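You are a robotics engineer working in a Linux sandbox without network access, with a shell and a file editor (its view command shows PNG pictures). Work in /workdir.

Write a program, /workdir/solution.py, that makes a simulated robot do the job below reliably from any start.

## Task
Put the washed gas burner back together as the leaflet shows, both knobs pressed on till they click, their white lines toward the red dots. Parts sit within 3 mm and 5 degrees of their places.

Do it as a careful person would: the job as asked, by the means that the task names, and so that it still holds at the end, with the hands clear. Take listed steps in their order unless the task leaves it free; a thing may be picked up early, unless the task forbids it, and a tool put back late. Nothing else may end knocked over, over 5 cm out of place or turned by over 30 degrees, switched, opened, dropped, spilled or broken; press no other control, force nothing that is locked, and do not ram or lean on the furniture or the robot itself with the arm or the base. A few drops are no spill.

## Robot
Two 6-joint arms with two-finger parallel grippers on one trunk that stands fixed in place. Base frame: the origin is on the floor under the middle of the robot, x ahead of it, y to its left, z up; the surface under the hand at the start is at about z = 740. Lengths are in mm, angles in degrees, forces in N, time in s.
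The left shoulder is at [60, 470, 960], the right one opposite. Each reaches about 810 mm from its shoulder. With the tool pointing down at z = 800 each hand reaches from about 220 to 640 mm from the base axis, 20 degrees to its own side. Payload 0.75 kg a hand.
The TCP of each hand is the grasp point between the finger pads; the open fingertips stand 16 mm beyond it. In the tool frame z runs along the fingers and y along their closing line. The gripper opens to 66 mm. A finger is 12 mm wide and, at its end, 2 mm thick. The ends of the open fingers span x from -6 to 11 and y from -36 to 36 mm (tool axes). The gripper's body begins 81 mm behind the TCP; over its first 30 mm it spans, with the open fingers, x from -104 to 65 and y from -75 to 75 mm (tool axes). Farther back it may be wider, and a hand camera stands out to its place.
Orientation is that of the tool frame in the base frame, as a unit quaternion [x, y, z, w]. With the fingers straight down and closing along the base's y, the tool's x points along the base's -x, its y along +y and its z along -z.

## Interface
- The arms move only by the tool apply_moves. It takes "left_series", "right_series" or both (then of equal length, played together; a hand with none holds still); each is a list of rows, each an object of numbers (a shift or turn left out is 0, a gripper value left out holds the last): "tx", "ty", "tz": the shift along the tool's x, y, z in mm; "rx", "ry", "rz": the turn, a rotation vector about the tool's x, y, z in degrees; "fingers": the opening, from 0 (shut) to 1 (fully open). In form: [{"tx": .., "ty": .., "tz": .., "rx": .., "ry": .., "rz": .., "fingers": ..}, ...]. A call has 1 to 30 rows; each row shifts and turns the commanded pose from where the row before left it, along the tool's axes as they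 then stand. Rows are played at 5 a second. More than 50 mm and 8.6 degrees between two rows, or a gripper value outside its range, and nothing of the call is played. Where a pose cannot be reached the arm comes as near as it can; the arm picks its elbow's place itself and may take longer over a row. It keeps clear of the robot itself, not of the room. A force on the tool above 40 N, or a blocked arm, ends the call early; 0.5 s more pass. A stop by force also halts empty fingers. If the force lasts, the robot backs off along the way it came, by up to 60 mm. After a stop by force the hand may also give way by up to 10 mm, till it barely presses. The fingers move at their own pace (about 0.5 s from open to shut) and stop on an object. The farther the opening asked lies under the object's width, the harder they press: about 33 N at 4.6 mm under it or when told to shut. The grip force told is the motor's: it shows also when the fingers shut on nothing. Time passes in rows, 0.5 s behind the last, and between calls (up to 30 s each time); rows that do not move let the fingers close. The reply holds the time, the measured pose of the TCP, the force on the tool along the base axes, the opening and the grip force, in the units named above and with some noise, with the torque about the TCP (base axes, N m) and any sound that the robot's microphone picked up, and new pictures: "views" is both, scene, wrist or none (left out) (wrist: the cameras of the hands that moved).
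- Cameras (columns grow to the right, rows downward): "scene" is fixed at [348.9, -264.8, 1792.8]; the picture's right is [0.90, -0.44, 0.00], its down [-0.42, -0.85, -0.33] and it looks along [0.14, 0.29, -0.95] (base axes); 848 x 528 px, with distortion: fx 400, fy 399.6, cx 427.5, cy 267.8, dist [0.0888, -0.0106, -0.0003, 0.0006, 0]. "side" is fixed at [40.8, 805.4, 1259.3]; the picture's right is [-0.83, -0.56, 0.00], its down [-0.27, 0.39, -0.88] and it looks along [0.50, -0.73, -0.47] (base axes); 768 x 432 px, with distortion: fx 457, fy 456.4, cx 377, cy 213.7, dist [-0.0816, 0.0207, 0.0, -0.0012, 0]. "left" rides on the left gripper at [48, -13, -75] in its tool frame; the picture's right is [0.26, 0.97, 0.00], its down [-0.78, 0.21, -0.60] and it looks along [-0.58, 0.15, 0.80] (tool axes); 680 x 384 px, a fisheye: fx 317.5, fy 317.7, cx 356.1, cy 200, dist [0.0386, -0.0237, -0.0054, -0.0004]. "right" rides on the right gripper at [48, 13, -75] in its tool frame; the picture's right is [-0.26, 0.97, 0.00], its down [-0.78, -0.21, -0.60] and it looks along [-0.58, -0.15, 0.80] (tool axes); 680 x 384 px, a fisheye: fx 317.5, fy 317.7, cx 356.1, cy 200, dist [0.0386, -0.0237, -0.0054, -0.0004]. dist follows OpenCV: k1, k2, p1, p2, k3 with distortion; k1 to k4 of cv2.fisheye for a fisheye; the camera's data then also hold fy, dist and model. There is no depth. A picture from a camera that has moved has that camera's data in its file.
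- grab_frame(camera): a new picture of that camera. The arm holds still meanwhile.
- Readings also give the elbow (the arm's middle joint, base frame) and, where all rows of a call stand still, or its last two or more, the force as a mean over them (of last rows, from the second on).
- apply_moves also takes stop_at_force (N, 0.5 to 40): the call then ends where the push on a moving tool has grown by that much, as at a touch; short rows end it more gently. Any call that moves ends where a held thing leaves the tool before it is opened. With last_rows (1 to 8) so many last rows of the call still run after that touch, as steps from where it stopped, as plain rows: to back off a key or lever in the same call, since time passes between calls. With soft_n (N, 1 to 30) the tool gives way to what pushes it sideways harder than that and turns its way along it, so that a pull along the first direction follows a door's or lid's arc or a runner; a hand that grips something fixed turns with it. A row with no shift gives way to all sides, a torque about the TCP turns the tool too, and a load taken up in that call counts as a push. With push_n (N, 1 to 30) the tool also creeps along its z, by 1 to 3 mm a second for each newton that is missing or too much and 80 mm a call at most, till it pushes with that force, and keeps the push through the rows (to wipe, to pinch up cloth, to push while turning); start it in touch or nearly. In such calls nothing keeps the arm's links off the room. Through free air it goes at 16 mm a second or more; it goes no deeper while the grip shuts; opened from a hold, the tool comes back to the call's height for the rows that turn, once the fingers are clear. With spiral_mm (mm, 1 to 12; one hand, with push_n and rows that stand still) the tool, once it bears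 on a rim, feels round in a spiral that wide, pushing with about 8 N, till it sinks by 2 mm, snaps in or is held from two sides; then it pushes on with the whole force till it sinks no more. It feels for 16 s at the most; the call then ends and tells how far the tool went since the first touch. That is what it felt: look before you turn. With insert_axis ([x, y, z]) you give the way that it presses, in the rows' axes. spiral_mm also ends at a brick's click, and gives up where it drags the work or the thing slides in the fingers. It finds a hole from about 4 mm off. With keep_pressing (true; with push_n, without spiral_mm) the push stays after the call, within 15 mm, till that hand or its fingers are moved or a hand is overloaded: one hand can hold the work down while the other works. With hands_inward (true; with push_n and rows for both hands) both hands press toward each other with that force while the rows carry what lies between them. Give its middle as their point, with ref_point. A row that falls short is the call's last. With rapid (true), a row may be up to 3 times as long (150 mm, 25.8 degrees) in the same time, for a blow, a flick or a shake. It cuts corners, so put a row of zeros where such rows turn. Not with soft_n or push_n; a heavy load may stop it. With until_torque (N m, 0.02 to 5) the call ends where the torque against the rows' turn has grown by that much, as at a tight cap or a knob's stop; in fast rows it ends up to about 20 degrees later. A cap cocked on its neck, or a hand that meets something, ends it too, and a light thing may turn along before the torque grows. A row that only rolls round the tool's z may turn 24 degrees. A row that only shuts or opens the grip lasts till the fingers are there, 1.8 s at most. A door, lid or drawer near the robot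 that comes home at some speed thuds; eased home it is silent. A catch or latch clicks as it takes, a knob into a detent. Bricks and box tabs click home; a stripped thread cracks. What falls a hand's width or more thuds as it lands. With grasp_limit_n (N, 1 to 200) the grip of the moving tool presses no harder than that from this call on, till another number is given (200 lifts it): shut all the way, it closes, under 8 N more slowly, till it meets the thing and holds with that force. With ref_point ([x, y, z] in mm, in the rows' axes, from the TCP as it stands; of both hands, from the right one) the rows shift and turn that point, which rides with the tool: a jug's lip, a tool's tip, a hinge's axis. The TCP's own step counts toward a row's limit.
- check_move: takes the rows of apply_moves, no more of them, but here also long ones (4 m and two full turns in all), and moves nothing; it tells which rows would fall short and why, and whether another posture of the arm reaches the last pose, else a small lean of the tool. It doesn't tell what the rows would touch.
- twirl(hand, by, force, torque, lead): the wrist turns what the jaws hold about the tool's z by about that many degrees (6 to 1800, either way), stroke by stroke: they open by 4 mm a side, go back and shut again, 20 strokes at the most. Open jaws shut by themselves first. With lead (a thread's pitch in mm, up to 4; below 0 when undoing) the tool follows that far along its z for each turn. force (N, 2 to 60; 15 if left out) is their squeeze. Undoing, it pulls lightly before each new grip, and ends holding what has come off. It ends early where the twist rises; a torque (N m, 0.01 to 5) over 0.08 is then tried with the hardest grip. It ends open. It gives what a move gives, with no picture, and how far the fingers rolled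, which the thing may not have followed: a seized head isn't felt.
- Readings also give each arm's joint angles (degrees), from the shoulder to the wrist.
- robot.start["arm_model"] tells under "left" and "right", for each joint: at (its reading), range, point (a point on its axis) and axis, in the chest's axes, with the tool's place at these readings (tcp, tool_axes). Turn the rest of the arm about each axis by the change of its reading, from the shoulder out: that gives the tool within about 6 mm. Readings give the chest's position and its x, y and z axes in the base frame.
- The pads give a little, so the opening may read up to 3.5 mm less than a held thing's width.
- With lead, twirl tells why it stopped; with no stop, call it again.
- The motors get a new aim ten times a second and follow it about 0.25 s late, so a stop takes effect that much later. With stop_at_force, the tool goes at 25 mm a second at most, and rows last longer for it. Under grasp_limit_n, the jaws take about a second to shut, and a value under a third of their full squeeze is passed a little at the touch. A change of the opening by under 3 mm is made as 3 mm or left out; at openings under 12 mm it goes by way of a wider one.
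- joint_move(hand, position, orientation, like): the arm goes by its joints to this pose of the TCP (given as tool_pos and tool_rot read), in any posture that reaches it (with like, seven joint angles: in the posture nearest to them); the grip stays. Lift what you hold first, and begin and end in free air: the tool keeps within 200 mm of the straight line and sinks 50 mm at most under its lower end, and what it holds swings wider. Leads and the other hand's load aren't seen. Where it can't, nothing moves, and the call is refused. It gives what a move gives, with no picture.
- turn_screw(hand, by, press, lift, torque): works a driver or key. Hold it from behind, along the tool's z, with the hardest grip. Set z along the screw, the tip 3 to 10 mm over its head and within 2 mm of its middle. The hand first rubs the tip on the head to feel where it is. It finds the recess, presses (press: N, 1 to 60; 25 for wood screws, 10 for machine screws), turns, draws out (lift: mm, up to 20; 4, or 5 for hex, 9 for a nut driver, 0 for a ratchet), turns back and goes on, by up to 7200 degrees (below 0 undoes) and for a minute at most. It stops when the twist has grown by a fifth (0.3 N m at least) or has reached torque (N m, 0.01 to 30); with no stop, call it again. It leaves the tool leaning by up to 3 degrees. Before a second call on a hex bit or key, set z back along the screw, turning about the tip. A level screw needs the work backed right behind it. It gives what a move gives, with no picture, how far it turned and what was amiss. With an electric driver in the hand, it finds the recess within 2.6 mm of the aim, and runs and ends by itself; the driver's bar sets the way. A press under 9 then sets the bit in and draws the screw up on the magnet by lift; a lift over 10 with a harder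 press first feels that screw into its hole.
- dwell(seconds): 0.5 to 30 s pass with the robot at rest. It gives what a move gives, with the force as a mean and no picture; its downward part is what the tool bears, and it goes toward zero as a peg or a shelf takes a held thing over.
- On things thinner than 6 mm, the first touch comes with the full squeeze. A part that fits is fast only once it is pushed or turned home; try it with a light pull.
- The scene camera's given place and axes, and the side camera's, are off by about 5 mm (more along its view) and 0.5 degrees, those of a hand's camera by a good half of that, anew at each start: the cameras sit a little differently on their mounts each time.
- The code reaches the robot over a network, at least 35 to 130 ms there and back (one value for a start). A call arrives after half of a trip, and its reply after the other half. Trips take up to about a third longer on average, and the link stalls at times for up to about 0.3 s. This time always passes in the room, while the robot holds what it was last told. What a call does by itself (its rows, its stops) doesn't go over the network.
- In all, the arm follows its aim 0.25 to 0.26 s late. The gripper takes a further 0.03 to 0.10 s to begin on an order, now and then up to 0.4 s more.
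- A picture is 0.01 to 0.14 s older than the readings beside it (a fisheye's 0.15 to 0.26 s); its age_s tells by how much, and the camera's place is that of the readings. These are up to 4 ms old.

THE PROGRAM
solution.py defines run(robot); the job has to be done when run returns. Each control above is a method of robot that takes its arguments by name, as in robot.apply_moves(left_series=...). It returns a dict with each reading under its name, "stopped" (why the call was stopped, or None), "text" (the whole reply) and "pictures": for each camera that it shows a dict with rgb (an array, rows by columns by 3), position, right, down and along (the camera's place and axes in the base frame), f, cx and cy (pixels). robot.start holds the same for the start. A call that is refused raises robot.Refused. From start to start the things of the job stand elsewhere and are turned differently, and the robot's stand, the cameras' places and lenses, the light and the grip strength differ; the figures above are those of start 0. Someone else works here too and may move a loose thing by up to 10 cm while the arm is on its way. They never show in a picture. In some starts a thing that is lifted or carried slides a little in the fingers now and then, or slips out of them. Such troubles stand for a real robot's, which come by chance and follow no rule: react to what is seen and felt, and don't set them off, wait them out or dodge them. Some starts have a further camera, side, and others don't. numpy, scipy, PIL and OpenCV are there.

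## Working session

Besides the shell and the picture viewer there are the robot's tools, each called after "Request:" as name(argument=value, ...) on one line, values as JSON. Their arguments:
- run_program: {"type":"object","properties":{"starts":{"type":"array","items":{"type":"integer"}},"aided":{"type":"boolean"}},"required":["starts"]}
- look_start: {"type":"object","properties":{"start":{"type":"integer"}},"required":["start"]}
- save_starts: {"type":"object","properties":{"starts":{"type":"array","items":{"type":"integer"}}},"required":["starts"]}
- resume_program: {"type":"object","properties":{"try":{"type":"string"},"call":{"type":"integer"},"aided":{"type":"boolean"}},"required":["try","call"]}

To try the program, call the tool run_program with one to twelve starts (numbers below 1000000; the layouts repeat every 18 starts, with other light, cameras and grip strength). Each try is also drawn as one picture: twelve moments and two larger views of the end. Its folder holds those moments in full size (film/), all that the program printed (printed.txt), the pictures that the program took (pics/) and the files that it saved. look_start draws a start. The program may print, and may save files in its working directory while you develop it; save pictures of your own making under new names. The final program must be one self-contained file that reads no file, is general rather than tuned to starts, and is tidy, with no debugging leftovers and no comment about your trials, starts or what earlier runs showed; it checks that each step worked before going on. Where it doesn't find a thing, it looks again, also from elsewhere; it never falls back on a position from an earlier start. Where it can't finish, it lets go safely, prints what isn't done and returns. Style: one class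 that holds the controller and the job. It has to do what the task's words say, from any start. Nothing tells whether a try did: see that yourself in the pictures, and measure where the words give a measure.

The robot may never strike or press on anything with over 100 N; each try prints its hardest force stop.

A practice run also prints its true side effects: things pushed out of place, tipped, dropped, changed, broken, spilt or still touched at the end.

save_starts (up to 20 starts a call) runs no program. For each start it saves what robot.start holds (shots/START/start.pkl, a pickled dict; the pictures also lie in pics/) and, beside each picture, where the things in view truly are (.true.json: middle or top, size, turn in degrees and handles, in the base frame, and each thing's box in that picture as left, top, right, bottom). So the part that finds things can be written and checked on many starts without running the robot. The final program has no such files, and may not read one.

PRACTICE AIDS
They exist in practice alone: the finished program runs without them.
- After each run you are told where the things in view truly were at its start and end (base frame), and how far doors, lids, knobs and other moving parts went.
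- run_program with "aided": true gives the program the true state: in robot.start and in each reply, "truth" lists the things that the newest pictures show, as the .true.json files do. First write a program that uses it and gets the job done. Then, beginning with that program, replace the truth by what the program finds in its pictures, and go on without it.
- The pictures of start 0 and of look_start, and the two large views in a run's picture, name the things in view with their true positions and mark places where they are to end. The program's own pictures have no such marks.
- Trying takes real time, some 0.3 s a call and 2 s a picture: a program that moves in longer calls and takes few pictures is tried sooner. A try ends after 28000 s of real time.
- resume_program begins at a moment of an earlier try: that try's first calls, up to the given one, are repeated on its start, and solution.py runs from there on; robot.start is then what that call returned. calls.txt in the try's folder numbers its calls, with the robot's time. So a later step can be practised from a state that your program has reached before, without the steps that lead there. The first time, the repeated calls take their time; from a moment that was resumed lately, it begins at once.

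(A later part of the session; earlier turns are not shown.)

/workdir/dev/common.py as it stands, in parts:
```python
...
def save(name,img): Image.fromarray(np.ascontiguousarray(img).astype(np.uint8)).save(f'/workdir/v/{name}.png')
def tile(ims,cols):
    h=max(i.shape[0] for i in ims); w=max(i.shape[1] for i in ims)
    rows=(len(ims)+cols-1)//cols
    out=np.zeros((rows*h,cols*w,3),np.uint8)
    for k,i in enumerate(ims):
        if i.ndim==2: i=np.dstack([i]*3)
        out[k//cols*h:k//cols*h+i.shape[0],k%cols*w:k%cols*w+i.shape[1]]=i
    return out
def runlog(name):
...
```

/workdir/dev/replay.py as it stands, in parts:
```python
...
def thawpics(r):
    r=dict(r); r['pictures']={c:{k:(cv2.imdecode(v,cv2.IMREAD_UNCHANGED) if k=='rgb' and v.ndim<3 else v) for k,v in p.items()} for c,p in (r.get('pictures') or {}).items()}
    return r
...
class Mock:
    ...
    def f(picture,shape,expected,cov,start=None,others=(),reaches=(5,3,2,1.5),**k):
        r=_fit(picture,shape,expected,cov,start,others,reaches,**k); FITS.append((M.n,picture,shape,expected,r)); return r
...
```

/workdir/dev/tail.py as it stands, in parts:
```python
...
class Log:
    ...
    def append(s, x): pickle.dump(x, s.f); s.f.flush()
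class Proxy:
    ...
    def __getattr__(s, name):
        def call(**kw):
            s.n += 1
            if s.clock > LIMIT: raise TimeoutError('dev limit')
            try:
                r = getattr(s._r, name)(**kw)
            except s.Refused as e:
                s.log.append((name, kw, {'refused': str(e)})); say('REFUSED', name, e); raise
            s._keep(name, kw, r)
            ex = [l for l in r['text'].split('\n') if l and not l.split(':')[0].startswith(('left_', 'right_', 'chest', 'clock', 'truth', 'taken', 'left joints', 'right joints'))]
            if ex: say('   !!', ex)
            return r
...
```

```bash
cd /workdir; cp -r src src_v8; cp solution.py /tmp/sol020.py; for s in 1 4 6 8 10 11 13 14 15 16; do echo "== $s"; grep -E "TESTDROP|TRUTH|FAILED|SETBACK|checkpoint|!!" runs/020_start$s/notes.txt | sed 's/  */ /g' | cut -c1-150 | awk '{k=$3" "$4" "$5" "$6" "$7; if ($3=="checkpoint") {printf "[cp %s @%s] ", $4, $2} else print}' > /tmp/n$s.txt; wc -l /tmp/n$s.txt; done; cat /tmp/n1.txt
```

```text
== 1
195 /tmp/n1.txt
== 4
10 /tmp/n4.txt
== 6
16 /tmp/n6.txt
== 8
54 /tmp/n8.txt
== 10
22 /tmp/n10.txt
== 11
23 /tmp/n11.txt
== 13
58 /tmp/n13.txt
== 14
42 /tmp/n14.txt
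== 15
17 /tmp/n15.txt
== 16
16 /tmp/n16.txt
[cp prepared @184]  83 215 !! ['stopped in row 5 (left hand): the held thing left the tool; the commanded pose is now the measured one']
 83 215 SETBACK the drip bowl slipped out of the hand
 88 227 TRUTH [505.0, 362.0, 752.0] tilt 0 yaw -94.00 est [504.92 362.09 751.81] 0.11 [0. 0. 1.]
[cp 0 @269]  159 328 TRUTH [451.0, 400.0, 751.0] tilt 90 yaw -180.00 est [449.41 400.68 751.94] 90.24 [-0.02 1. -0. ]
[cp 1 @379]  213 406 !! ['stopped in row 5 (left hand): the held thing left the tool; the commanded pose is now the measured one']
 213 406 SETBACK the mixer tube slipped out of the hand
 218 425 TRUTH [628.0, 352.0, 751.0] tilt 0 yaw 160.00 est [627.04 353.45 751.23] 179.28 [ 0. 0.01 -1. ]
 233 452 TESTDROP mixer tube [658.77 354.25 867.41] 114.61
 234 454 SETBACK test drop
 245 506 TRUTH [305.0, 400.0, 751.0] tilt 90 yaw 43.00 est [303.35 400.56 752.12] 90.01 [-0.69 0.73 -0. ]
 273 550 TRUTH [449.0, 400.0, 751.0] tilt 90 yaw -60.00 est [447.7 401.42 752.06] 89.96 [0.86 0.51 0. ]
[cp 2 @598] [cp 3 @645]  373 691 !! ['stopped in row 9 (right hand): the held thing left the tool; the commanded pose is now the measured one']
 373 691 SETBACK the flame ring slipped out of the hand
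 378 704 TRUTH [392.0, -169.0, 750.0] tilt 0 yaw -177.00 est [ 391.54 -168.77 749.43] 0.21 [0. 0. 1.]
[cp 4 @747] [cp 5 @809] [cp 6 @884] [cp 7 @947]  603 987 TESTDROP pan prong [ 505.41 -239.85 890.81] 23.56
 604 988 SETBACK test drop
 608 1002 TRUTH [509.0, -234.0, 749.0] tilt 90 yaw -14.00 est [ 508.03 -233.34 748.61] 91.10 [ 0.25 0.97 -0.02]
 622 1027 SETBACK the fingers did not close on the pan prong
 624 1032 TRUTH [509.0, -233.0, 749.0] tilt 90 yaw -14.00 est [ 508.79 -232.05 748.64] 91.47 [ 0.26 0.96 -0.03]
 640 1058 SETBACK the fingers did not close on the pan prong
 642 1060 TRUTH [509.0, -233.0, 749.0] tilt 90 yaw -14.00 est [ 509.78 -231.19 749.1 ] 91.67 [ 0.25 0.97 -0.03]
 658 1086 !! ['stopped in row 8 (right hand): the held thing left the tool; the commanded pose is now the measured one']
 658 1086 SETBACK the pan prong slipped out of the hand
 663 1102 TRUTH [500.0, -236.0, 749.0] tilt 90 yaw -6.00 est [ 499.53 -234.81 748.36] 92.30 [ 0.14 0.99 -0.04]
 678 1137 !! ['stopped in row 7 (right hand): the held thing left the tool; the commanded pose is now the measured one']
 678 1137 SETBACK the pan prong slipped out of the hand
 683 1155 TRUTH [496.0, -240.0, 749.0] tilt 90 yaw 1.00 est [ 495.86 -239.09 748.81] 90.84 [-0.01 1. -0.01]
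[cp 8 @1297] [cp 9 @1405] [cp 10 @1558]  971 1580 SETBACK the knob is no longer where it was
 988 1608 TESTDROP knob [341.84 502.79 825.75] 43.05
 989 1610 SETBACK test drop
1021 1746 TRUTH [311.0, 446.0, 761.0] tilt 101 yaw -123.00 est [309.43 445.25 760.98] 101.40 [ 0.7 -0.69 -0.2 ]
1081 1865 !! ['heard: snap']
[cp 11 @1869] 1106 1904 TESTDROP knob [334.3 429.57 824.71] 66.16
1107 1906 SETBACK test drop
1111 1919 TRUTH [348.0, 429.0, 761.0] tilt 103 yaw -93.00 est [346.49 429.34 760.26] 102.82 [ 0.97 -0.04 -0.22]
1116 1953 !! ['stops so far: 1, the hardest at 43 N', 'stopped in row 30 (left hand): the force on the tool passed its limit at 43 N (the readings are
1116 1953 SETBACK the left arm was halted (stopped in row 30 (left hand): the force on the tool passed its limit at 43 N (the readings are from after 
1117 1958 !! ['stops so far: 1, the hardest at 43 N']
1118 1959 !! ['stops so far: 1, the hardest at 43 N']
1119 1959 TRUTH [348.0, 429.0, 761.0] tilt 103 yaw -93.00 est [346.3 429.05 761. ] 102.53 [ 0.98 -0.03 -0.22]
1120 1967 !! ['stops so far: 1, the hardest at 43 N']
1121 1969 !! ['stops so far: 1, the hardest at 43 N']
1123 1970 !! ['stops so far: 1, the hardest at 43 N']
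1124 1971 !! ['stops so far: 1, the hardest at 43 N']
1125 1972 !! ['stops so far: 1, the hardest at 43 N']
1126 1973 !! ['stops so far: 1, the hardest at 43 N']
1127 1974 !! ['stops so far: 1, the hardest at 43 N']
1128 1974 !! ['stops so far: 1, the hardest at 43 N']
1129 1975 !! ['stops so far: 1, the hardest at 43 N']
1130 1976 !! ['stops so far: 1, the hardest at 43 N']
1131 1977 !! ['stops so far: 1, the hardest at 43 N']
1132 1978 !! ['stops so far: 1, the hardest at 43 N']
1133 1978 !! ['stops so far: 1, the hardest at 43 N']
1134 1980 !! ['stops so far: 1, the hardest at 43 N']
1135 1981 !! ['stops so far: 1, the hardest at 43 N']
1137 1989 !! ['stops so far: 1, the hardest at 43 N']
1138 1991 !! ['stops so far: 1, the hardest at 43 N']
1140 1998 !! ['stops so far: 1, the hardest at 43 N']
1141 1998 !! ['stops so far: 1, the hardest at 43 N']
1142 2000 !! ['stops so far: 1, the hardest at 43 N']
1143 2002 !! ['stops so far: 1, the hardest at 43 N']
1144 2002 !! ['stops so far: 1, the hardest at 43 N']
1145 2003 !! ['stops so far: 1, the hardest at 43 N']
1146 2004 !! ['stops so far: 1, the hardest at 43 N']
1147 2005 !! ['stops so far: 1, the hardest at 43 N']
1148 2006 !! ['stops so far: 1, the hardest at 43 N']
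1149 2006 !! ['stops so far: 1, the hardest at 43 N']
1150 2007 !! ['stops so far: 1, the hardest at 43 N']
1151 2008 !! ['stops so far: 1, the hardest at 43 N']
1152 2009 !! ['stops so far: 1, the hardest at 43 N']
1153 2010 !! ['stops so far: 1, the hardest at 43 N']
1154 2011 !! ['stops so far: 1, the hardest at 43 N']
1155 2013 !! ['stops so far: 1, the hardest at 43 N']
1156 2015 !! ['stops so far: 1, the hardest at 43 N']
1157 2017 !! ['stops so far: 1, the hardest at 43 N']
1158 2023 !! ['stops so far: 1, the hardest at 43 N']
1159 2025 !! ['stops so far: 1, the hardest at 43 N']
1160 2026 !! ['stops so far: 1, the hardest at 43 N']
1162 2033 !! ['stops so far: 1, the hardest at 43 N']
1163 2034 !! ['stops so far: 1, the hardest at 43 N']
1164 2034 SETBACK the white line of the knob is not seen
1165 2037 !! ['stops so far: 1, the hardest at 43 N']
1166 2037 SETBACK the white line of the knob is not seen
1167 2045 !! ['stops so far: 1, the hardest at 43 N']
1168 2050 !! ['stops so far: 1, the hardest at 43 N']
1170 2051 !! ['stops so far: 1, the hardest at 43 N']
1171 2052 !! ['stops so far: 1, the hardest at 43 N']
1172 2053 !! ['stops so far: 1, the hardest at 43 N']
1173 2053 !! ['stops so far: 1, the hardest at 43 N']
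1174 2054 !! ['stops so far: 1, the hardest at 43 N']
1175 2055 !! ['stops so far: 1, the hardest at 43 N']
1176 2056 !! ['stops so far: 1, the hardest at 43 N']
1177 2058 !! ['stops so far: 1, the hardest at 43 N']
1178 2063 !! ['stops so far: 1, the hardest at 43 N']
1179 2063 TRUTH [417.0, -190.0, 756.0] tilt 0 yaw 135.00 est [ 416.71 -188.91 756.14] 0.09 [ 0. -0. 1.]
1180 2070 !! ['stops so far: 1, the hardest at 43 N']
1181 2077 !! ['stops so far: 1, the hardest at 43 N']
1183 2078 !! ['stops so far: 1, the hardest at 43 N']
1184 2079 !! ['stops so far: 1, the hardest at 43 N']
1185 2080 !! ['stops so far: 1, the hardest at 43 N']
1186 2081 !! ['stops so far: 1, the hardest at 43 N']
1187 2081 !! ['stops so far: 1, the hardest at 43 N']
1188 2082 !! ['stops so far: 1, the hardest at 43 N']
1189 2083 !! ['stops so far: 1, the hardest at 43 N']
1190 2084 !! ['stops so far: 1, the hardest at 43 N']
1191 2084 !! ['stops so far: 1, the hardest at 43 N']
1192 2085 !! ['stops so far: 1, the hardest at 43 N']
1193 2087 !! ['stops so far: 1, the hardest at 43 N']
1194 2088 !! ['stops so far: 1, the hardest at 43 N']
1196 2095 !! ['stops so far: 1, the hardest at 43 N']
1197 2102 !! ['stops so far: 1, the hardest at 43 N']
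1198 2105 !! ['stops so far: 1, the hardest at 43 N']
1200 2107 !! ['stops so far: 1, the hardest at 43 N']
1201 2107 !! ['stops so far: 1, the hardest at 43 N']
1202 2108 !! ['stops so far: 1, the hardest at 43 N']
1203 2109 !! ['stops so far: 1, the hardest at 43 N']
1204 2110 !! ['stops so far: 1, the hardest at 43 N']
1205 2110 !! ['stops so far: 1, the hardest at 43 N']
1206 2111 !! ['stops so far: 1, the hardest at 43 N']
1207 2112 !! ['stops so far: 1, the hardest at 43 N']
1208 2113 !! ['stops so far: 1, the hardest at 43 N']
1209 2114 !! ['stops so far: 1, the hardest at 43 N']
1210 2114 !! ['stops so far: 1, the hardest at 43 N']
1211 2115 !! ['stops so far: 1, the hardest at 43 N']
1212 2116 !! ['stops so far: 1, the hardest at 43 N']
1213 2117 !! ['stops so far: 1, the hardest at 43 N']
1214 2117 !! ['stops so far: 1, the hardest at 43 N']
1215 2118 !! ['stops so far: 1, the hardest at 43 N']
1216 2119 !! ['stops so far: 1, the hardest at 43 N']
1217 2120 !! ['stops so far: 1, the hardest at 43 N']
1218 2120 !! ['stops so far: 1, the hardest at 43 N']
1219 2121 !! ['stops so far: 1, the hardest at 43 N']
1220 2122 !! ['stops so far: 1, the hardest at 43 N']
1221 2123 !! ['stops so far: 1, the hardest at 43 N']
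1222 2124 !! ['heard: snap', 'stops so far: 1, the hardest at 43 N']
1224 2126 !! ['stops so far: 1, the hardest at 43 N']
1225 2127 !! ['stops so far: 1, the hardest at 43 N']
1226 2128 !! ['stops so far: 1, the hardest at 43 N']
1228 2136 !! ['stops so far: 1, the hardest at 43 N']
1229 2140 !! ['stops so far: 1, the hardest at 43 N']
1230 2141 !! ['stops so far: 1, the hardest at 43 N']
1231 2147 !! ['stops so far: 1, the hardest at 43 N']
1233 2150 !! ['stops so far: 1, the hardest at 43 N']
1235 2154 !! ['stops so far: 1, the hardest at 43 N']
1236 2154 SETBACK the knob is not seen on its seat
1237 2158 !! ['stops so far: 1, the hardest at 43 N']
1238 2158 TRUTH [351.0, 158.0, 822.0] tilt 0 yaw -108.00 est [350.11 158.69 821.68] 0.23 [-0. 0. 1.]
1239 2165 !! ['stops so far: 1, the hardest at 43 N']
1240 2167 !! ['stops so far: 1, the hardest at 43 N']
1242 2168 !! ['stops so far: 1, the hardest at 43 N']
1243 2169 !! ['stops so far: 1, the hardest at 43 N']
1244 2170 !! ['stops so far: 1, the hardest at 43 N']
1245 2171 !! ['stops so far: 1, the hardest at 43 N']
1246 2172 !! ['stops so far: 1, the hardest at 43 N']
1247 2172 !! ['stops so far: 1, the hardest at 43 N']
1248 2173 !! ['stops so far: 1, the hardest at 43 N']
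1249 2174 !! ['stops so far: 1, the hardest at 43 N']
1250 2174 !! ['stops so far: 1, the hardest at 43 N']
1251 2176 !! ['stops so far: 1, the hardest at 43 N']
1252 2177 !! ['stops so far: 1, the hardest at 43 N']
1253 2177 !! ['stops so far: 1, the hardest at 43 N']
1254 2178 !! ['heard: pop', 'stops so far: 1, the hardest at 43 N']
1255 2179 !! ['stops so far: 1, the hardest at 43 N']
1256 2180 !! ['stops so far: 1, the hardest at 43 N']
1257 2180 !! ['stops so far: 1, the hardest at 43 N']
1258 2181 !! ['stops so far: 1, the hardest at 43 N']
1259 2182 !! ['stops so far: 1, the hardest at 43 N']
1260 2183 !! ['stops so far: 1, the hardest at 43 N']
1262 2186 !! ['stops so far: 1, the hardest at 43 N']
1264 2188 !! ['stops so far: 1, the hardest at 43 N']
1265 2188 !! ['stops so far: 1, the hardest at 43 N']
1266 2189 !! ['stops so far: 1, the hardest at 43 N']
1267 2190 !! ['stops so far: 1, the hardest at 43 N']
1268 2191 !! ['stops so far: 1, the hardest at 43 N']
1269 2192 !! ['stops so far: 1, the hardest at 43 N']
1270 2193 !! ['stops so far: 1, the hardest at 43 N']
1271 2193 !! ['stops so far: 1, the hardest at 43 N']
1272 2194 !! ['stops so far: 1, the hardest at 43 N']
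1273 2195 !! ['stops so far: 1, the hardest at 43 N']
1274 2196 !! ['stops so far: 1, the hardest at 43 N']
1275 2197 !! ['stops so far: 1, the hardest at 43 N']
1276 2197 !! ['heard: snap', 'stops so far: 1, the hardest at 43 N']
1278 2199 !! ['stops so far: 1, the hardest at 43 N']
1279 2200 !! ['stops so far: 1, the hardest at 43 N']
1280 2202 !! ['stops so far: 1, the hardest at 43 N']
[cp 12 @2202] 1282 2208 !! ['stops so far: 1, the hardest at 43 N']
1284 2212 !! ['stops so far: 1, the hardest at 43 N']
1286 2214 !! ['stops so far: 1, the hardest at 43 N']
1288 2218 !! ['stops so far: 1, the hardest at 43 N']
1290 2221 !! ['stops so far: 1, the hardest at 43 N']
1292 2224 !! ['stops so far: 1, the hardest at 43 N']
1294 2228 !! ['stops so far: 1, the hardest at 43 N']
1296 2236 !! ['stops so far: 1, the hardest at 43 N']
1297 2236 !! ['stops so far: 1, the hardest at 43 N']
1298 2237 !! ['stops so far: 1, the hardest at 43 N']
```

```bash
cd /workdir; cat > dev/s <<'E'
#!/bin/bash
# compact summary of a run's notes; optional 2nd arg: extra pattern
for d in /workdir/runs/${1}*; do echo "== $(basename $d)"
grep -E "TESTDROP|TRUTH|FAILED|SETBACK|checkpoint|REFUSED|heard|Error${2:+|$2}" $d/notes.txt | grep -v "test drop" | sed "s/  */ /g; s/, 'stops so far[^']*'//" | cut -c1-140 | awk '{if ($3=="checkpoint") {printf "[cp %s @%s] ", $4, $2} else print}'; echo; done
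E
chmod +x dev/s; sed -i "s/'left joints', 'right joints'/'stops so far'/" dev/tail.py
cat > dev/n <<'E'
#!/bin/bash
# dev/n RUN [from to]
d=$(ls -d /workdir/runs/${1} /workdir/runs/${1}_* 2>/dev/null | tail -1); grep -v "^ *File\|^    [a-z~^]\| move \|!! \['stops so far[^']*'\]" $d/notes.txt | awk -v a=${2:-0} -v b=${3:-99999} '$1>=a && $1<=b' | sed 's/  */ /g' | cut -c1-170
E
for s in 4 6 8 10 11; do dev/s 020_start$s; done
```

```text
== 020_start4
[cp prepared @173] [cp 0 @234]  137 286 TRUTH [529.0, 400.0, 751.0] tilt 90 yaw -180.00 est [536.54 394.81 752.02] 90.09 [-0. -1. -0.]
[cp 1 @340]  192 370 TESTDROP mixer tube [565.34 531.84 853.39] 51.15
 264 710 SETBACK the mixer tube is nowhere to be seen
 338 1068 SETBACK the mixer tube is nowhere to be seen
 412 1432 SETBACK the mixer tube is nowhere to be seen
 491 1812 SETBACK the mixer tube is nowhere to be seen
 574 2215 SETBACK the mixer tube is nowhere to be seen
 651 2590 SETBACK the mixer tube is nowhere to be seen
 740 3004 SETBACK the mixer tube is nowhere to be seen
 if s.clock > LIMIT: raise TimeoutError('dev limit')
TimeoutError: dev limit

== 020_start6
[cp prepared @202] [cp 0 @268]  143 328 TRUTH [446.0, 250.0, 751.0] tilt 90 yaw -3.00 est [442.71 255.53 751.74] 89.94 [-0.04 -1. 0. ]
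[cp 1 @391]  215 428 TESTDROP mixer tube [308.61 287.19 817.07] 25.85
 220 443 TRUTH [292.0, 255.0, 751.0] tilt 90 yaw -36.00 est [288.06 258.2 751.47] 90.07 [-0.59 -0.81 -0. ]
 248 491 TRUTH [479.0, 295.0, 751.0] tilt 90 yaw 148.00 est [475.46 300.86 751.74] 90.20 [ 0.52 0.85 -0. ]
[cp 2 @534] [cp 3 @587] [cp 4 @639] [cp 5 @693]  412 719 TESTDROP burner cap [ 386.87 -384.94 866.21] 23.97
 417 734 TRUTH [370.0, -386.0, 752.0] tilt 0 yaw -167.00 est [ 370.5 -381.72 751.71] 1.18 [-0.02 -0.01 1. ]
[cp 6 @787] [cp 7 @870] [cp 8 @937] [cp 9 @1023] [cp 10 @1198]  808 1239 TESTDROP knob [381.23 296.42 811.71] 21.89
 814 1258 TRUTH [393.0, 281.0, 756.0] tilt 0 yaw -87.00 est [389.04 286.23 754.34] 0.59 [0. 0.01 1. ]
 850 1313 !! ['heard: snap']
[cp 11 @1317]  874 1348 TESTDROP knob [314.63 362.03 825.42] 33.68
 879 1363 TRUTH [305.0, 365.0, 756.0] tilt 0 yaw -81.00 est [300.76 369.2 755.56] 0.05 [ 0. -0. 1.]
 910 1405 !! ['heard: snap']
[cp 12 @1409] 
== 020_start8
[cp prepared @191] [cp 0 @245]  139 302 TRUTH [450.0, 350.0, 751.0] tilt 90 yaw 0.00 est [446.24 353.05 751.66] 89.97 [ 0.02 -1. 0. ]
[cp 1 @345]  193 373 TESTDROP mixer tube [691.87 295.87 871.83] 19.94
 194 374 !! ['heard: thud']
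 202 401 TRUTH [792.0, 331.0, 747.0] tilt 90 yaw -65.00 est [788.73 338.49 748.17] 89.95 [-0.9 -0.43 0. ]
 202 401 SETBACK no grasp takes the mixer tube to its place
 205 440 TRUTH [792.0, 331.0, 747.0] tilt 90 yaw -65.00 est [788.57 339.41 748.21] 90.08 [-0.9 -0.43 -0. ]
 205 440 SETBACK no grasp takes the mixer tube to its place
 207 444 TRUTH [792.0, 331.0, 747.0] tilt 90 yaw -65.00 est [788.71 339.13 748.21] 90.08 [-0.9 -0.44 -0. ]
 207 444 SETBACK no grasp takes the mixer tube to its place
 209 447 TRUTH [792.0, 331.0, 747.0] tilt 90 yaw -65.00 est [788.69 339.4 748.15] 90.10 [-0.9 -0.44 -0. ]
 209 447 SETBACK no grasp takes the mixer tube to its place
 211 451 TRUTH [792.0, 331.0, 747.0] tilt 90 yaw -65.00 est [788.56 339.14 748.1 ] 90.11 [-0.9 -0.43 -0. ]
 211 451 SETBACK no grasp takes the mixer tube to its place
 213 455 TRUTH [792.0, 331.0, 747.0] tilt 90 yaw -65.00 est [788.37 339.58 748.01] 90.14 [-0.9 -0.43 -0. ]
 213 455 SETBACK no grasp takes the mixer tube to its place
 215 458 TRUTH [792.0, 331.0, 747.0] tilt 90 yaw -65.00 est [788.54 339.53 748.03] 90.13 [-0.9 -0.43 -0. ]
 215 458 SETBACK no grasp takes the mixer tube to its place
 217 462 TRUTH [792.0, 331.0, 747.0] tilt 90 yaw -65.00 est [788.64 339.49 748.03] 90.14 [-0.9 -0.43 -0. ]
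 217 462 SETBACK no grasp takes the mixer tube to its place
 219 466 TRUTH [792.0, 331.0, 747.0] tilt 90 yaw -65.00 est [788.44 339.13 748.01] 90.13 [-0.9 -0.43 -0. ]
 219 466 SETBACK no grasp takes the mixer tube to its place
 219 466 FAILED mixer tube no grasp takes the mixer tube to its place
[cp 2 @482] [cp 3 @531] [cp 4 @589]  318 619 TESTDROP burner crown [ 435.75 -340.19 854.24] 52.11
 324 640 TRUTH [435.0, -357.0, 757.0] tilt 0 yaw -94.00 est [ 440.05 -354.54 756.76] 0.01 [0. 0. 1.]
[cp 5 @710]  404 740 TESTDROP burner cap [ 389.79 -329.71 835.96] 55.39
 409 755 TRUTH [410.0, -343.0, 752.0] tilt 0 yaw -94.00 est [ 414.78 -341.06 751.62] 1.42 [-0.01 -0.02 1. ]
[cp 6 @826] [cp 7 @900]  541 941 TESTDROP pan prong [ 511.39 -284.59 870.99] 18.70
 556 1011 TRUTH [533.0, -391.0, 757.0] tilt 106 yaw 167.00 est [ 537.67 -390.04 756.89] 106.94 [-0.21 -0.93 -0.29]
[cp 8 @1149]  662 1177 SETBACK the fingers did not close on the pan prong
 702 1220 TESTDROP pan prong [ 571.97 -278.29 840.8 ] 2.95
 716 1298 TRUTH [569.0, -280.0, 790.0] tilt 4 yaw -86.00 est [ 572.36 -276.41 792.42] 5.12 [-0.08 0.04 1. ]
 719 1315 SETBACK the pan prong is no longer where it was
 721 1319 TRUTH [569.0, -280.0, 790.0] tilt 4 yaw -86.00 est [ 572.2 -275.49 792.11] 4.98 [-0.08 0.04 1. ]
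 804 1445 SETBACK the fingers did not close on the pan prong
[cp 9 @1562] [cp 10 @1713] 1003 1749 TESTDROP knob [419.27 414.99 863.31] 50.17
1004 1750 !! ['heard: thud']
1011 1772 TRUTH [477.0, 324.0, 756.0] tilt 180 yaw 146.00 est [474.38 327.22 755.39] 178.90 [ 0.01 -0.01 -1. ]
1051 1878 SETBACK the white line of the knob is not seen
1053 1880 SETBACK the white line of the knob is not seen
1055 1882 SETBACK the white line of the knob is not seen
1067 1903 TRUTH [427.0, -263.0, 756.0] tilt 0 yaw -97.00 est [ 430.82 -260.27 756.06] 0.17 [ 0. -0. 1.]
1102 1946 !! ['heard: snap']
[cp 11 @1951] 1126 1985 TESTDROP knob [346.94 412.38 880.2 ] 73.65
1127 1986 !! ['heard: thud']
1218 2373 SETBACK the knob is nowhere to be seen
1302 2733 SETBACK the knob is nowhere to be seen
1397 3133 SETBACK the knob is nowhere to be seen
 if s.clock > LIMIT: raise TimeoutError('dev limit')
TimeoutError: dev limit

== 020_start10
[cp prepared @223]  93 264 TESTDROP drip bowl [511.54 229.18 817.14] 14.26
 98 274 TRUTH [510.0, 236.0, 752.0] tilt 0 yaw -87.00 est [515.95 229.12 752.12] 0.11 [ 0. -0. 1.]
[cp 0 @343]  184 396 TRUTH [443.0, 252.0, 751.0] tilt 90 yaw -1.00 est [448.48 245.91 752.16] 89.69 [-0.02 -1. 0.01]
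[cp 1 @454]  257 483 TESTDROP mixer tube [698.24 244.15 799.82] 28.44
 262 494 TRUTH [711.0, 280.0, 747.0] tilt 90 yaw -106.00 est [716.2 271.11 748.63] 89.65 [ 0.96 -0.28 0.01]
 277 524 SETBACK the mixer tube slipped out of the hand
 285 544 TRUTH [672.0, 241.0, 747.0] tilt 90 yaw 152.00 est [676.66 232.13 747.72] 90.11 [ 0.48 0.88 -0. ]
 298 568 SETBACK the mixer tube slipped out of the hand
 304 590 TRUTH [658.0, 235.0, 747.0] tilt 90 yaw 150.00 est [663.13 227.09 748.39] 92.84 [ 0.54 0.84 -0.05]
 331 629 TRUTH [443.0, 248.0, 751.0] tilt 90 yaw 119.00 est [447.82 242.43 752.21] 89.97 [0.88 0.48 0. ]
[cp 2 @689] [cp 3 @746] [cp 4 @795]  483 824 TESTDROP burner crown [ 355.84 -379.37 807.3 ] 46.58
 489 846 TRUTH [376.0, -375.0, 757.0] tilt 0 yaw -50.00 est [ 370.41 -379.75 757.43] 0.02 [-0. 0. 1.]
[cp 5 @895] [cp 6 @945] [cp 7 @1027] [cp 8 @1095] [cp 9 @1158] [cp 10 @1313]  864 1360 TESTDROP knob [394.97 324.25 856.25] 43.53
 871 1377 TRUTH [427.0, 265.0, 756.0] tilt 180 yaw -35.00 est [432.12 259.97 755.78] 178.82 [ 0.01 0.02 -1. ]
 929 1495 !! ['heard: snap']
[cp 11 @1499]  973 1554 !! ['heard: snap']
[cp 12 @1558] 
== 020_start11
[cp prepared @164] [cp 0 @230]  139 283 TRUTH [581.0, 345.0, 751.0] tilt 90 yaw 179.00 est [575.47 350. 751.75] 89.78 [-0. -1. 0.]
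 169 327 TRUTH [581.0, 345.0, 751.0] tilt 90 yaw -1.00 est [575.54 350.27 751.79] 89.83 [0. 1. 0.]
[cp 1 @436]  287 467 SETBACK the left arm was halted (reach)
[cp 2 @487] [cp 3 @544] [cp 4 @608]  405 635 SETBACK the burner crown slipped out of the hand
 410 654 TRUTH [530.0, -316.0, 757.0] tilt 0 yaw -161.00 est [ 529.74 -310.98 757.64] 0.01 [-0. -0. 1.]
 425 683 SETBACK the burner crown slipped out of the hand
 430 702 TRUTH [530.0, -317.0, 757.0] tilt 0 yaw -166.00 est [ 529.61 -313.23 757.41] 0.01 [-0. -0. 1.]
[cp 5 @756]  489 789 SETBACK the burner cap slipped out of the hand
 494 808 TRUTH [495.0, -264.0, 752.0] tilt 0 yaw -16.00 est [ 493.59 -260.38 751.86] 2.07 [-0.03 0.03 1. ]
 512 836 TESTDROP burner cap [ 463.29 -261.02 809.45] 15.07
 517 850 TRUTH [471.0, -273.0, 752.0] tilt 0 yaw -10.00 est [ 468.93 -269.45 751.94] 1.95 [-0.02 0.03 1. ]
 546 894 TRUTH [529.0, -230.0, 752.0] tilt 0 yaw -31.00 est [ 527.24 -225.52 751.93] 0.19 [0. 0. 1.]
[cp 6 @942] [cp 7 @1008] [cp 8 @1148]  804 1184 TESTDROP pan prong [ 654.86 -266.9 901.96] 6.96
 903 1651 SETBACK the pan prong is nowhere to be seen
1001 2117 SETBACK the pan prong is nowhere to be seen
1102 2602 SETBACK the pan prong is nowhere to be seen
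1197 3029 SETBACK the pan prong is nowhere to be seen
 if s.clock > LIMIT: raise TimeoutError('dev limit')
TimeoutError: dev limit
```

```bash
cd /workdir; sleep 1; for s in 13 14 15 16; do dev/s 020_start$s; done
```

```text
== 020_start13
[cp prepared @188] [cp 0 @255]  151 312 TRUTH [445.0, 253.0, 751.0] tilt 90 yaw -178.00 est [437.71 253.22 751.72] 89.89 [-0.04 1. 0. ]
[cp 1 @369]  216 398 TESTDROP mixer tube [552.25 337.05 873.66] 21.38
 217 399 !! ['heard: thud']
 223 417 TRUTH [513.0, 336.0, 751.0] tilt 90 yaw -92.00 est [505.85 336.68 751.36] 90.19 [ 1. -0.05 -0. ]
 249 456 TRUTH [444.0, 252.0, 751.0] tilt 90 yaw -58.00 est [437.37 252.79 751.7 ] 89.92 [0.85 0.53 0. ]
[cp 2 @513] [cp 3 @570] [cp 4 @627]  401 652 SETBACK the burner crown slipped out of the hand
 406 668 TRUTH [448.0, -404.0, 757.0] tilt 0 yaw 137.00 est [ 441.69 -403.21 756.94] 0.02 [-0. -0. 1.]
[cp 5 @716]  460 741 TESTDROP burner cap [ 464.95 -335.09 861.79] 10.16
 461 742 !! ['heard: thud']
 465 755 TRUTH [455.0, -317.0, 752.0] tilt 0 yaw -5.00 est [ 448.8 -316.53 751.59] 1.57 [-0.02 0.02 1. ]
[cp 6 @801]  533 851 TESTDROP pan prong [ 497.79 -282.86 842.76] 11.67
 548 927 TRUTH [558.0, -258.0, 749.0] tilt 90 yaw -85.00 est [ 553.57 -257.25 748.25] 90.14 [ 1. 0.1 -0. ]
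 548 927 SETBACK no grasp takes the pan prong to its place
 550 941 TRUTH [558.0, -258.0, 749.0] tilt 90 yaw -85.00 est [ 554.49 -257.5 748.37] 90.14 [ 1. 0.1 -0. ]
 550 941 SETBACK no grasp takes the pan prong to its place
 552 943 TRUTH [558.0, -258.0, 749.0] tilt 90 yaw -85.00 est [ 554.36 -257.69 748.42] 90.17 [ 1. 0.09 -0. ]
 552 943 SETBACK no grasp takes the pan prong to its place
 554 946 TRUTH [558.0, -258.0, 749.0] tilt 90 yaw -85.00 est [ 554.66 -257.83 748.52] 90.21 [ 1. 0.09 -0. ]
 554 946 SETBACK no grasp takes the pan prong to its place
 556 948 TRUTH [558.0, -258.0, 749.0] tilt 90 yaw -85.00 est [ 554.57 -257.86 748.51] 90.22 [ 1. 0.1 -0. ]
 556 948 SETBACK no grasp takes the pan prong to its place
 558 950 TRUTH [558.0, -258.0, 749.0] tilt 90 yaw -85.00 est [ 554.59 -257.81 748.65] 90.24 [ 1. 0.1 -0. ]
 558 950 SETBACK no grasp takes the pan prong to its place
 560 952 TRUTH [558.0, -258.0, 749.0] tilt 90 yaw -85.00 est [ 554.37 -257.9 748.66] 90.28 [ 1. 0.09 -0. ]
 560 952 SETBACK no grasp takes the pan prong to its place
 562 954 TRUTH [558.0, -258.0, 749.0] tilt 90 yaw -85.00 est [ 554.48 -257.87 748.63] 90.35 [ 1. 0.09 -0.01]
 562 954 SETBACK no grasp takes the pan prong to its place
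 564 956 TRUTH [558.0, -258.0, 749.0] tilt 90 yaw -85.00 est [ 554.5 -257.8 748.62] 90.42 [ 1. 0.09 -0.01]
 564 956 SETBACK no grasp takes the pan prong to its place
 564 956 FAILED pan prong no grasp takes the pan prong to its place
[cp 7 @968] [cp 8 @1030]  657 1069 TESTDROP pan prong [ 574.3 -401.92 900.56] 9.81
 658 1070 !! ['heard: thud']
 681 1190 TRUTH [566.0, -365.0, 758.0] tilt 102 yaw -143.00 est [ 558.32 -362.21 759.91] 103.38 [-0.58 0.78 -0.23]
[cp 9 @1292] [cp 10 @1449]  902 1516 !! ['heard: snap']
[cp 11 @1520]  925 1547 TESTDROP knob [431.02 335.99 820.54] 36.44
 936 1587 TRUTH [352.0, 218.0, 756.0] tilt 0 yaw 6.00 est [345.43 218.18 755.42] 0.04 [-0. 0. 1.]
 967 1631 SETBACK the white line of the knob is not seen
 969 1633 SETBACK the white line of the knob is not seen
 986 1658 TRUTH [446.0, 251.0, 756.0] tilt 0 yaw 54.00 est [438.25 250.78 755.72] 0.09 [ 0. -0. 1.]
1020 1700 !! ['heard: snap']
[cp 12 @1704] 1064 1821 TRUTH [558.0, -258.0, 749.0] tilt 90 yaw -85.00 est [ 552.25 -258.31 752.99] 91.96 [ 0.99 0.12 -0.03]
1105 1888 SETBACK the fingers did not close on the pan prong
1127 1934 SETBACK the fingers did not close on the pan prong
1150 1972 SETBACK the fingers did not close on the pan prong
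1175 2022 SETBACK the fingers did not close on the pan prong
1197 2060 SETBACK the fingers did not close on the pan prong
1219 2104 SETBACK the fingers did not close on the pan prong
1242 2140 SETBACK the fingers did not close on the pan prong
1265 2184 SETBACK the fingers did not close on the pan prong
1288 2222 SETBACK the fingers did not close on the pan prong
1309 2268 SETBACK the fingers did not close on the pan prong
1321 2291 TRUTH [407.0, -358.0, 749.0] tilt 90 yaw -118.00 est [ 403.36 -358.41 748.25] 90.57 [ 0.88 -0.47 -0.01]

== 020_start14
[cp prepared @184] [cp 0 @237]  140 306 TRUTH [450.0, 402.0, 751.0] tilt 90 yaw 150.00 est [447.19 405.3 752.01] 90.15 [-0.48 -0.88 -0. ]
[cp 1 @357]  193 384 TESTDROP mixer tube [619.03 429.59 839.43] 4.38
 198 402 TRUTH [659.0, 442.0, 747.0] tilt 90 yaw 127.00 est [655.77 449.15 748.91] 89.71 [0.79 0.61 0.01]
 226 449 TRUTH [452.0, 402.0, 751.0] tilt 90 yaw 31.00 est [450.22 405.25 752.03] 89.63 [ 0.51 -0.86 0.01]
[cp 2 @496] [cp 3 @544] [cp 4 @620]  351 647 SETBACK the burner crown is no longer where it was
[cp 5 @720] [cp 6 @819] [cp 7 @955] [cp 8 @1028] [cp 9 @1135]  786 1181 TESTDROP pan prong [ 577.33 -120.8 898.09] 6.06
 787 1182 !! ['heard: thud']
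 799 1249 TRUTH [469.0, -105.0, 749.0] tilt 90 yaw -28.00 est [ 472.77 -100.5 749.54] 89.89 [0.46 0.89 0. ]
[cp 10 @1367]  891 1393 TESTDROP knob [350.55 444.71 871.82] 62.70
 903 1454 TRUTH [400.0, 486.0, 756.0] tilt 0 yaw -136.00 est [397.41 488.77 756.52] 0.05 [-0. -0. 1.]
 956 1520 !! ['heard: snap']
[cp 11 @1524]  972 1570 TRUTH [525.0, 376.0, 761.0] tilt 103 yaw -58.00 est [524.55 380.65 760.8 ] 103.60 [-0.91 -0.34 -0.24]
1012 1668 SETBACK the fingers did not close on the knob
1054 1728 !! ['heard: snap', 'stopped in row 1 (right hand): the force on the tool passed its limit at 40 N (the readings are from after the
1054 1728 SETBACK the right arm was halted (stopped in row 1 (right hand): the force on the tool passed its limit at 40 N (the readings are 
1055 1730 SETBACK the right arm was halted (stopped in row 4 (right hand): the force on the tool passed its limit at 40 N (the readings are 
1056 1732 SETBACK the right arm was halted (stopped in row 4 (right hand): the force on the tool passed its limit at 40 N (the readings are 
1057 1735 SETBACK the right arm was halted (stopped in row 5 (right hand): the force on the tool passed its limit at 40 N (the readings are 
1058 1738 SETBACK the right arm was halted (stopped in row 4 (right hand): the force on the tool passed its limit at 40 N (the readings are 
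1059 1740 SETBACK the right arm was halted (stopped in row 6 (right hand): the force on the tool passed its limit at 40 N (the readings are 
1060 1744 SETBACK the right arm was halted (stopped in row 6 (right hand): the force on the tool passed its limit at 40 N (the readings are 
1061 1746 SETBACK the right arm was halted (stopped in row 5 (right hand): the force on the tool passed its limit at 40 N (the readings are 
1062 1749 SETBACK the right arm was halted (stopped in row 5 (right hand): the force on the tool passed its limit at 40 N (the readings are 
1062 1749 FAILED knob the right arm was halted (stopped in row 5 (right hand): the force on the tool passed its limit at 40 N (the readings 
[cp 12 @1754] 
== 020_start15
[cp prepared @203] [cp 0 @268]  151 328 TRUTH [485.0, 335.0, 751.0] tilt 90 yaw 0.00 est [494.17 331.96 752.13] 89.76 [ 0. -1. 0.]
[cp 1 @394]  222 425 TESTDROP mixer tube [403.44 401.9 849.78] 73.54
 228 454 TRUTH [398.0, 396.0, 751.0] tilt 90 yaw -78.00 est [406.91 394.85 752.44] 89.60 [0.98 0.21 0.01]
[cp 2 @507] [cp 3 @564] [cp 4 @622]  358 652 TESTDROP burner crown [ 439.35 -305.62 855.67] 33.30
 359 653 !! ['heard: thud']
 365 674 TRUTH [433.0, -287.0, 757.0] tilt 0 yaw -121.00 est [ 437.17 -291.2 755.88] 3.10 [-0.04 -0.04 1. ]
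[cp 5 @730] [cp 6 @781]  474 838 TESTDROP pan prong [ 517.66 -158.38 851.38] 14.21
 488 920 TRUTH [565.0, -270.0, 790.0] tilt 2 yaw -90.00 est [ 569.1 -275.33 789.55] 2.31 [-0.01 0.04 1. ]
[cp 7 @1073]  629 1115 TESTDROP pan prong [ 521.54 -268.52 834.17] 6.36
 634 1129 TRUTH [506.0, -237.0, 749.0] tilt 90 yaw -112.00 est [ 508.04 -239.72 747.89] 87.43 [-0.93 0.36 0.04]
[cp 8 @1276]  830 1809 SETBACK the pan prong is nowhere to be seen
 943 2390 SETBACK the pan prong is nowhere to be seen
1294 2980 SETBACK the pan prong keeps shifting in the hand
 if s.clock > LIMIT: raise TimeoutError('dev limit')
TimeoutError: dev limit

== 020_start16
[cp prepared @196] [cp 0 @255]  141 315 TRUTH [439.0, 341.0, 751.0] tilt 90 yaw -4.00 est [437.27 339.74 752.16] 89.85 [-0.06 -1. 0. ]
[cp 1 @376]  209 407 TESTDROP mixer tube [616.64 470.41 833.81] 30.97
 221 464 TRUTH [698.0, 426.0, 747.0] tilt 90 yaw 52.00 est [696.25 424.07 748.11] 90.49 [-0.78 0.63 -0.01]
[cp 2 @523]  276 551 TESTDROP burner head [304.7 274.11 832.58] 2.96
 281 572 TRUTH [324.0, 291.0, 770.0] tilt 0 yaw 68.00 est [322.2 289.3 770.09] 0.17 [0. 0. 1.]
[cp 3 @626] [cp 4 @680]  373 707 TESTDROP burner crown [ 399.43 -294.59 860.03] 30.61
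 378 721 TRUTH [399.0, -305.0, 757.0] tilt 0 yaw -52.00 est [ 395.81 -306.8 757.17] 0.01 [-0. -0. 1.]
[cp 5 @779]  436 810 TESTDROP burner cap [ 330.01 -329.74 799.07] 22.40
 441 826 TRUTH [325.0, -327.0, 752.0] tilt 0 yaw 120.00 est [ 321.7 -329.12 751.99] 1.82 [ 0.02 -0.03 1. ]
[cp 6 @878] [cp 7 @968] [cp 8 @1038] [cp 9 @1146] [cp 10 @1306]  806 1371 TRUTH [443.0, 357.0, 756.0] tilt 0 yaw -6.00 est [441.23 355.72 756.43] 0.15 [ 0. -0. 1.]
 840 1410 !! ['heard: snap']
[cp 11 @1414]  878 1459 !! ['heard: snap']
[cp 12 @1464] 
```

```bash
cd /workdir
dev/n 020_start11 804 830 | grep -v "creep" | head -70; ls runs/020_start11 | head; ls runs/020_start11/pics | head -3
```

```text
 804 1184 TESTDROP pan prong [ 654.86 -266.9 901.96] 6.96
 805 1185 SETBACK test drop
 807 1191 tray 1.00 168 [ 0.57 -1.36]
 807 1191 measure pan prong 0.81 89 [ 671.15 -207.05 745.01] -98.93 2.56 [ 0.07 -1. 0.31]
 807 1191 measure pan prong 0.52 81 [ 658.97 -279.38 748.23] 155.15 89.63 [-2.64 3.48 -0.22]
 807 1191 measure pan prong 0.70 83 [ 661.29 -283.39 743.79] 171.84 74.77 [-0.32 -0.52 -9.67]
 807 1191 measure pan prong 0.56 80 [ 658.17 -279.81 748.8 ] -25.76 90.40 [4.64 0.86 0.34]
 807 1191 measure pan prong 0.64 84 [ 650.4 -278.82 758.19] -25.28 97.02 [-3.14 1.85 4.73]
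 807 1191 measure pan prong 0.84 37 [ 782.58 -112.53 745.15] -0.22 90.21 [6.72 0.87 0.69]
 807 1191 measure pan prong 0.90 41 [ 775.1 -112.48 750.95] 0.86 90.70 [-0.76 0.93 1.5 ]
 807 1191 measure pan prong 0.37 125 [ 603.37 -269.75 744.55] -105.89 2.34 [ 0.51 -1.85 0.05]
 807 1191 measure pan prong 0.36 128 [ 605.21 -266.68 747.96] -105.82 2.82 [ 2.35 1.23 -1.14]
 807 1191 measure pan prong 0.45 86 [ 693.02 -205.76 748.86] 155.08 90.42 [10.33 2.27 0.41]
 807 1191 measure pan prong 0.41 87 [ 686.23 -206.74 755.78] 161.21 95.41 [3.54 1.3 2.32]
 807 1191 measure pan prong 0.23 124 [ 655.02 -272.88 745.47] -81.93 5.30 [ 2.24 11.14 0.1 ]
 807 1191 measure pan prong 0.25 126 [ 656.64 -274.87 747.87] -87.18 3.10 [ 3.85 9.15 -2.5 ]
 807 1191 sought pan prong True 0.81 [ 758.86 -158.67 744.71] [-0.02 -1. -0. ]
 813 1230 tray 0.94 239 [ 1.51 -1.34]
 813 1230 measure pan prong 0.00 0 [ 782.58 -112.53 745.15] -0.22 90.21 [0. 0. 0.]
 813 1230 measure pan prong 0.47 53 [474.88 191.96 744.45] -90.26 89.90 [ 0.05 -1.09 -0. ]
 813 1230 measure pan prong 0.53 73 [479.73 206.16 759.7 ] -71.56 99.19 [ 4.91 13.11 10.25]
 813 1230 measure pan prong 0.38 55 [459.32 191.83 744.45] -89.23 89.85 [ 2.49 -1.21 -0. ]
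 813 1230 measure pan prong 0.53 78 [457.3 197.94 752.53] -100.12 89.59 [0.47 4.89 3.08]
 813 1230 measure pan prong 0.31 52 [518.11 192.41 744.47] -89.62 89.93 [ 1.28 -0.63 0.02]
 813 1230 measure pan prong 0.51 80 [517.54 201.12 754.12] -76.76 92.13 [0.72 8.08 4.67]
 813 1230 measure pan prong 0.51 76 [379.12 373.44 744.47] 0.57 90.04 [-0.21 -0.11 0.02]
 813 1230 measure pan prong 0.52 88 [381.61 375.87 750.18] -0.11 88.49 [2.29 2.32 0.73]
 813 1230 measure pan prong 0.56 85 [492.22 470.72 749.66] 88.28 90.88 [-3.61 0.68 1.21]
 813 1230 measure pan prong 0.47 78 [493.49 471.04 749.29] 95.71 88.86 [-2.34 1. -4.16]
 813 1230 measure pan prong 0.00 0 [ 782.58 -112.53 745.15] -0.22 90.21 [0. 0. 0.]
 813 1230 measure pan prong 0.00 0 [ 782.58 -112.53 750.15] -0.22 90.21 [0. 0. 0.]
 813 1230 sought pan prong False 0.68 [ 758.86 -158.67 744.71] [-0.02 -1. -0. ]
 815 1240 tray 0.92 50 [-0.59 0.71]
 815 1240 tray 0.92 50 [-0.58 0.73]
 815 1240 measure pan prong 0.00 0 [722.06 14.15 744.45] -150.00 90.00 [0. 0. 0.]
 815 1240 measure pan prong 0.00 0 [722.06 14.15 749.45] -150.00 90.00 [0. 0. 0.]
 815 1240 measure pan prong 0.73 30 [520.18 37.7 810.49] -85.11 2.20 [-0.56 -1.22 -0.01]
 815 1240 measure pan prong 1.00 25 [517.9 38.41 814.86] -85.79 3.50 [-2.83 -0.51 -0.24]
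 815 1240 measure pan prong 0.00 0 [561.96 71.59 814.45] 120.00 90.00 [0. 0. 0.]
 815 1240 measure pan prong 0.00 0 [561.96 71.59 819.45] 120.00 90.00 [0. 0. 0.]
 815 1240 measure pan prong 0.00 0 [656.88 79.3 814.45] 45.00 90.00 [0. 0. 0.]
 815 1240 measure pan prong 0.00 0 [656.88 79.3 819.45] 45.00 90.00 [0. 0. 0.]
 815 1240 measure pan prong 0.52 62 [615.51 144.36 814.67] 88.39 90.12 [0.28 1.44 0.22]
 815 1240 measure pan prong 0.44 77 [616.06 146.69 818.18] 84.65 92.62 [ 0.83 3.77 -1.27]
 815 1240 measure pan prong 0.16 25 [ 781.36 -111.14 745.18] -0.67 90.44 [-1.23 1.39 0.03]
 815 1240 measure pan prong 0.70 20 [ 780.85 -111.29 729.97] -16.94 92.04 [ -1.73 1.24 -20.18]
 815 1240 sought pan prong True 0.92 [518.33 59.42 862.29] [ 0.05 -0.04 1. ]
 817 1247 tray 0.96 79 [0. 2.04]
 817 1247 measure pan prong 0.44 32 [519.09 44.67 821.11] -86.46 3.15 [1.19 6.26 6.25]
 817 1247 measure pan prong 0.57 65 [560.07 128.42 810.34] -103.42 2.04 [-2.27 -5. -0.16]
 817 1247 measure pan prong 0.54 80 [559.06 128.69 812.59] -103.36 2.66 [-3.28 -4.74 -2.51]
 817 1247 measure pan prong 0.86 28 [506.15 3.04 815.21] 49.60 90.58 [-0.57 -2.53 0.76]
 817 1247 measure pan prong 0.90 29 [503.65 6.4 820.27] 50.63 91.71 [-3.07 0.83 0.82]
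 817 1247 measure pan prong 0.04 23 [641.08 -53. 814.45] 60.00 90.00 [-0.03 -0.1 -0. ]
 817 1247 measure pan prong 0.63 19 [643.08 -56.99 814.23] 47.86 67.13 [ 1.97 -4.08 -5.22]
 817 1247 measure pan prong 0.88 25 [594.07 135.01 814.31] -102.37 89.54 [ 4.61 -3.23 -0.14]
 817 1247 measure pan prong 0.79 29 [589.02 135.25 818.62] -105.85 89.23 [-0.45 -2.99 -0.84]
 817 1247 measure pan prong 0.58 12 [524.58 129.46 814.39] -119.04 89.99 [-0.52 0.2 -0.07]
 817 1247 measure pan prong 0.52 27 [522.3 130.99 815.09] -124.35 83.40 [-2.8 1.74 -4.36]
 817 1247 measure pan prong 0.50 32 [521.57 42.5 815.14] -89.27 4.05 [3.67 4.09 0.28]
 817 1247 measure pan prong 0.57 46 [518.51 43.65 821.97] -77.09 24.67 [0.6 5.24 2.11]
 817 1247 sought pan prong True 0.85 [644.37 147.69 814.6 ] [ 0.98 -0.21 0.01]
 819 1258 tray 0.96 207 [-6.43 -0.97]
 819 1258 measure pan prong 0.71 17 [593.95 134.93 814.36] -102.40 89.58 [-0.12 -0.08 0.05]
 819 1258 measure knob 0.69 54 [422.52 445.9 743.36] -53.33 0.02 [-0.22 -0.72 -0.07]
 819 1258 measure pan prong 0.44 80 [498.13 470.91 748.29] 90.32 89.76 [ 2.3 0.87 -0.16]
 819 1258 measure pan prong 0.58 91 [492.36 470.21 757.21] 84.58 95.15 [-3.47 0.16 3.75]
 819 1258 measure pan prong 0.39 120 [332.63 413.5 740.69] -93.12 2.36 [ 6.3 -0.55 0.19]
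 819 1258 measure pan prong 0.37 119 [331.16 407.29 749.48] -82.09 14.78 [ 4.83 -6.76 4.38]
 819 1258 measure pan prong 0.35 100 [383.1 351.28 748.54] -179.51 90.04 [ 1.77 -1.27 0.09]
calls.txt
check.pkl
ends.pks
film
film.png
log.pks
notes.txt
pics
printed.txt
solution.py
000_left.json
000_left.png
000_right.json
```

```bash
cd /workdir; cat > dev/p <<'E'
#!/bin/bash
# dev/p RUN n1 n2 ... : tile raw pictures of those calls (nearest later grab) into v/f.png; Z=zoom C=cols
cd /workdir/dev; python - "$@" <<'P'
import sys,os
from replay import *
L=runlog(sys.argv[1]); ims=[]; z=float(os.environ.get('Z',1))
for a in sys.argv[2:]:
    n=int(a)
    while not L[n][2].get('pictures'): n+=1
    r=thawpics(L[n][2]); im=list(r['pictures'].values())[0]['rgb']
    im=(255*(im/255.)**0.7).astype(np.uint8); im=cv2.resize(im,(int(680*z),int(384*z)),interpolation=cv2.INTER_CUBIC)
    cv2.putText(im,str(n),(4,14),0,0.5,(255,255,0),1); ims.append(im)
save('f',tile(ims,int(os.environ.get('C',2))))
P
E
chmod +x dev/p; dev/p 020_start11 806 809 812 815
```

```text
(no output)
```

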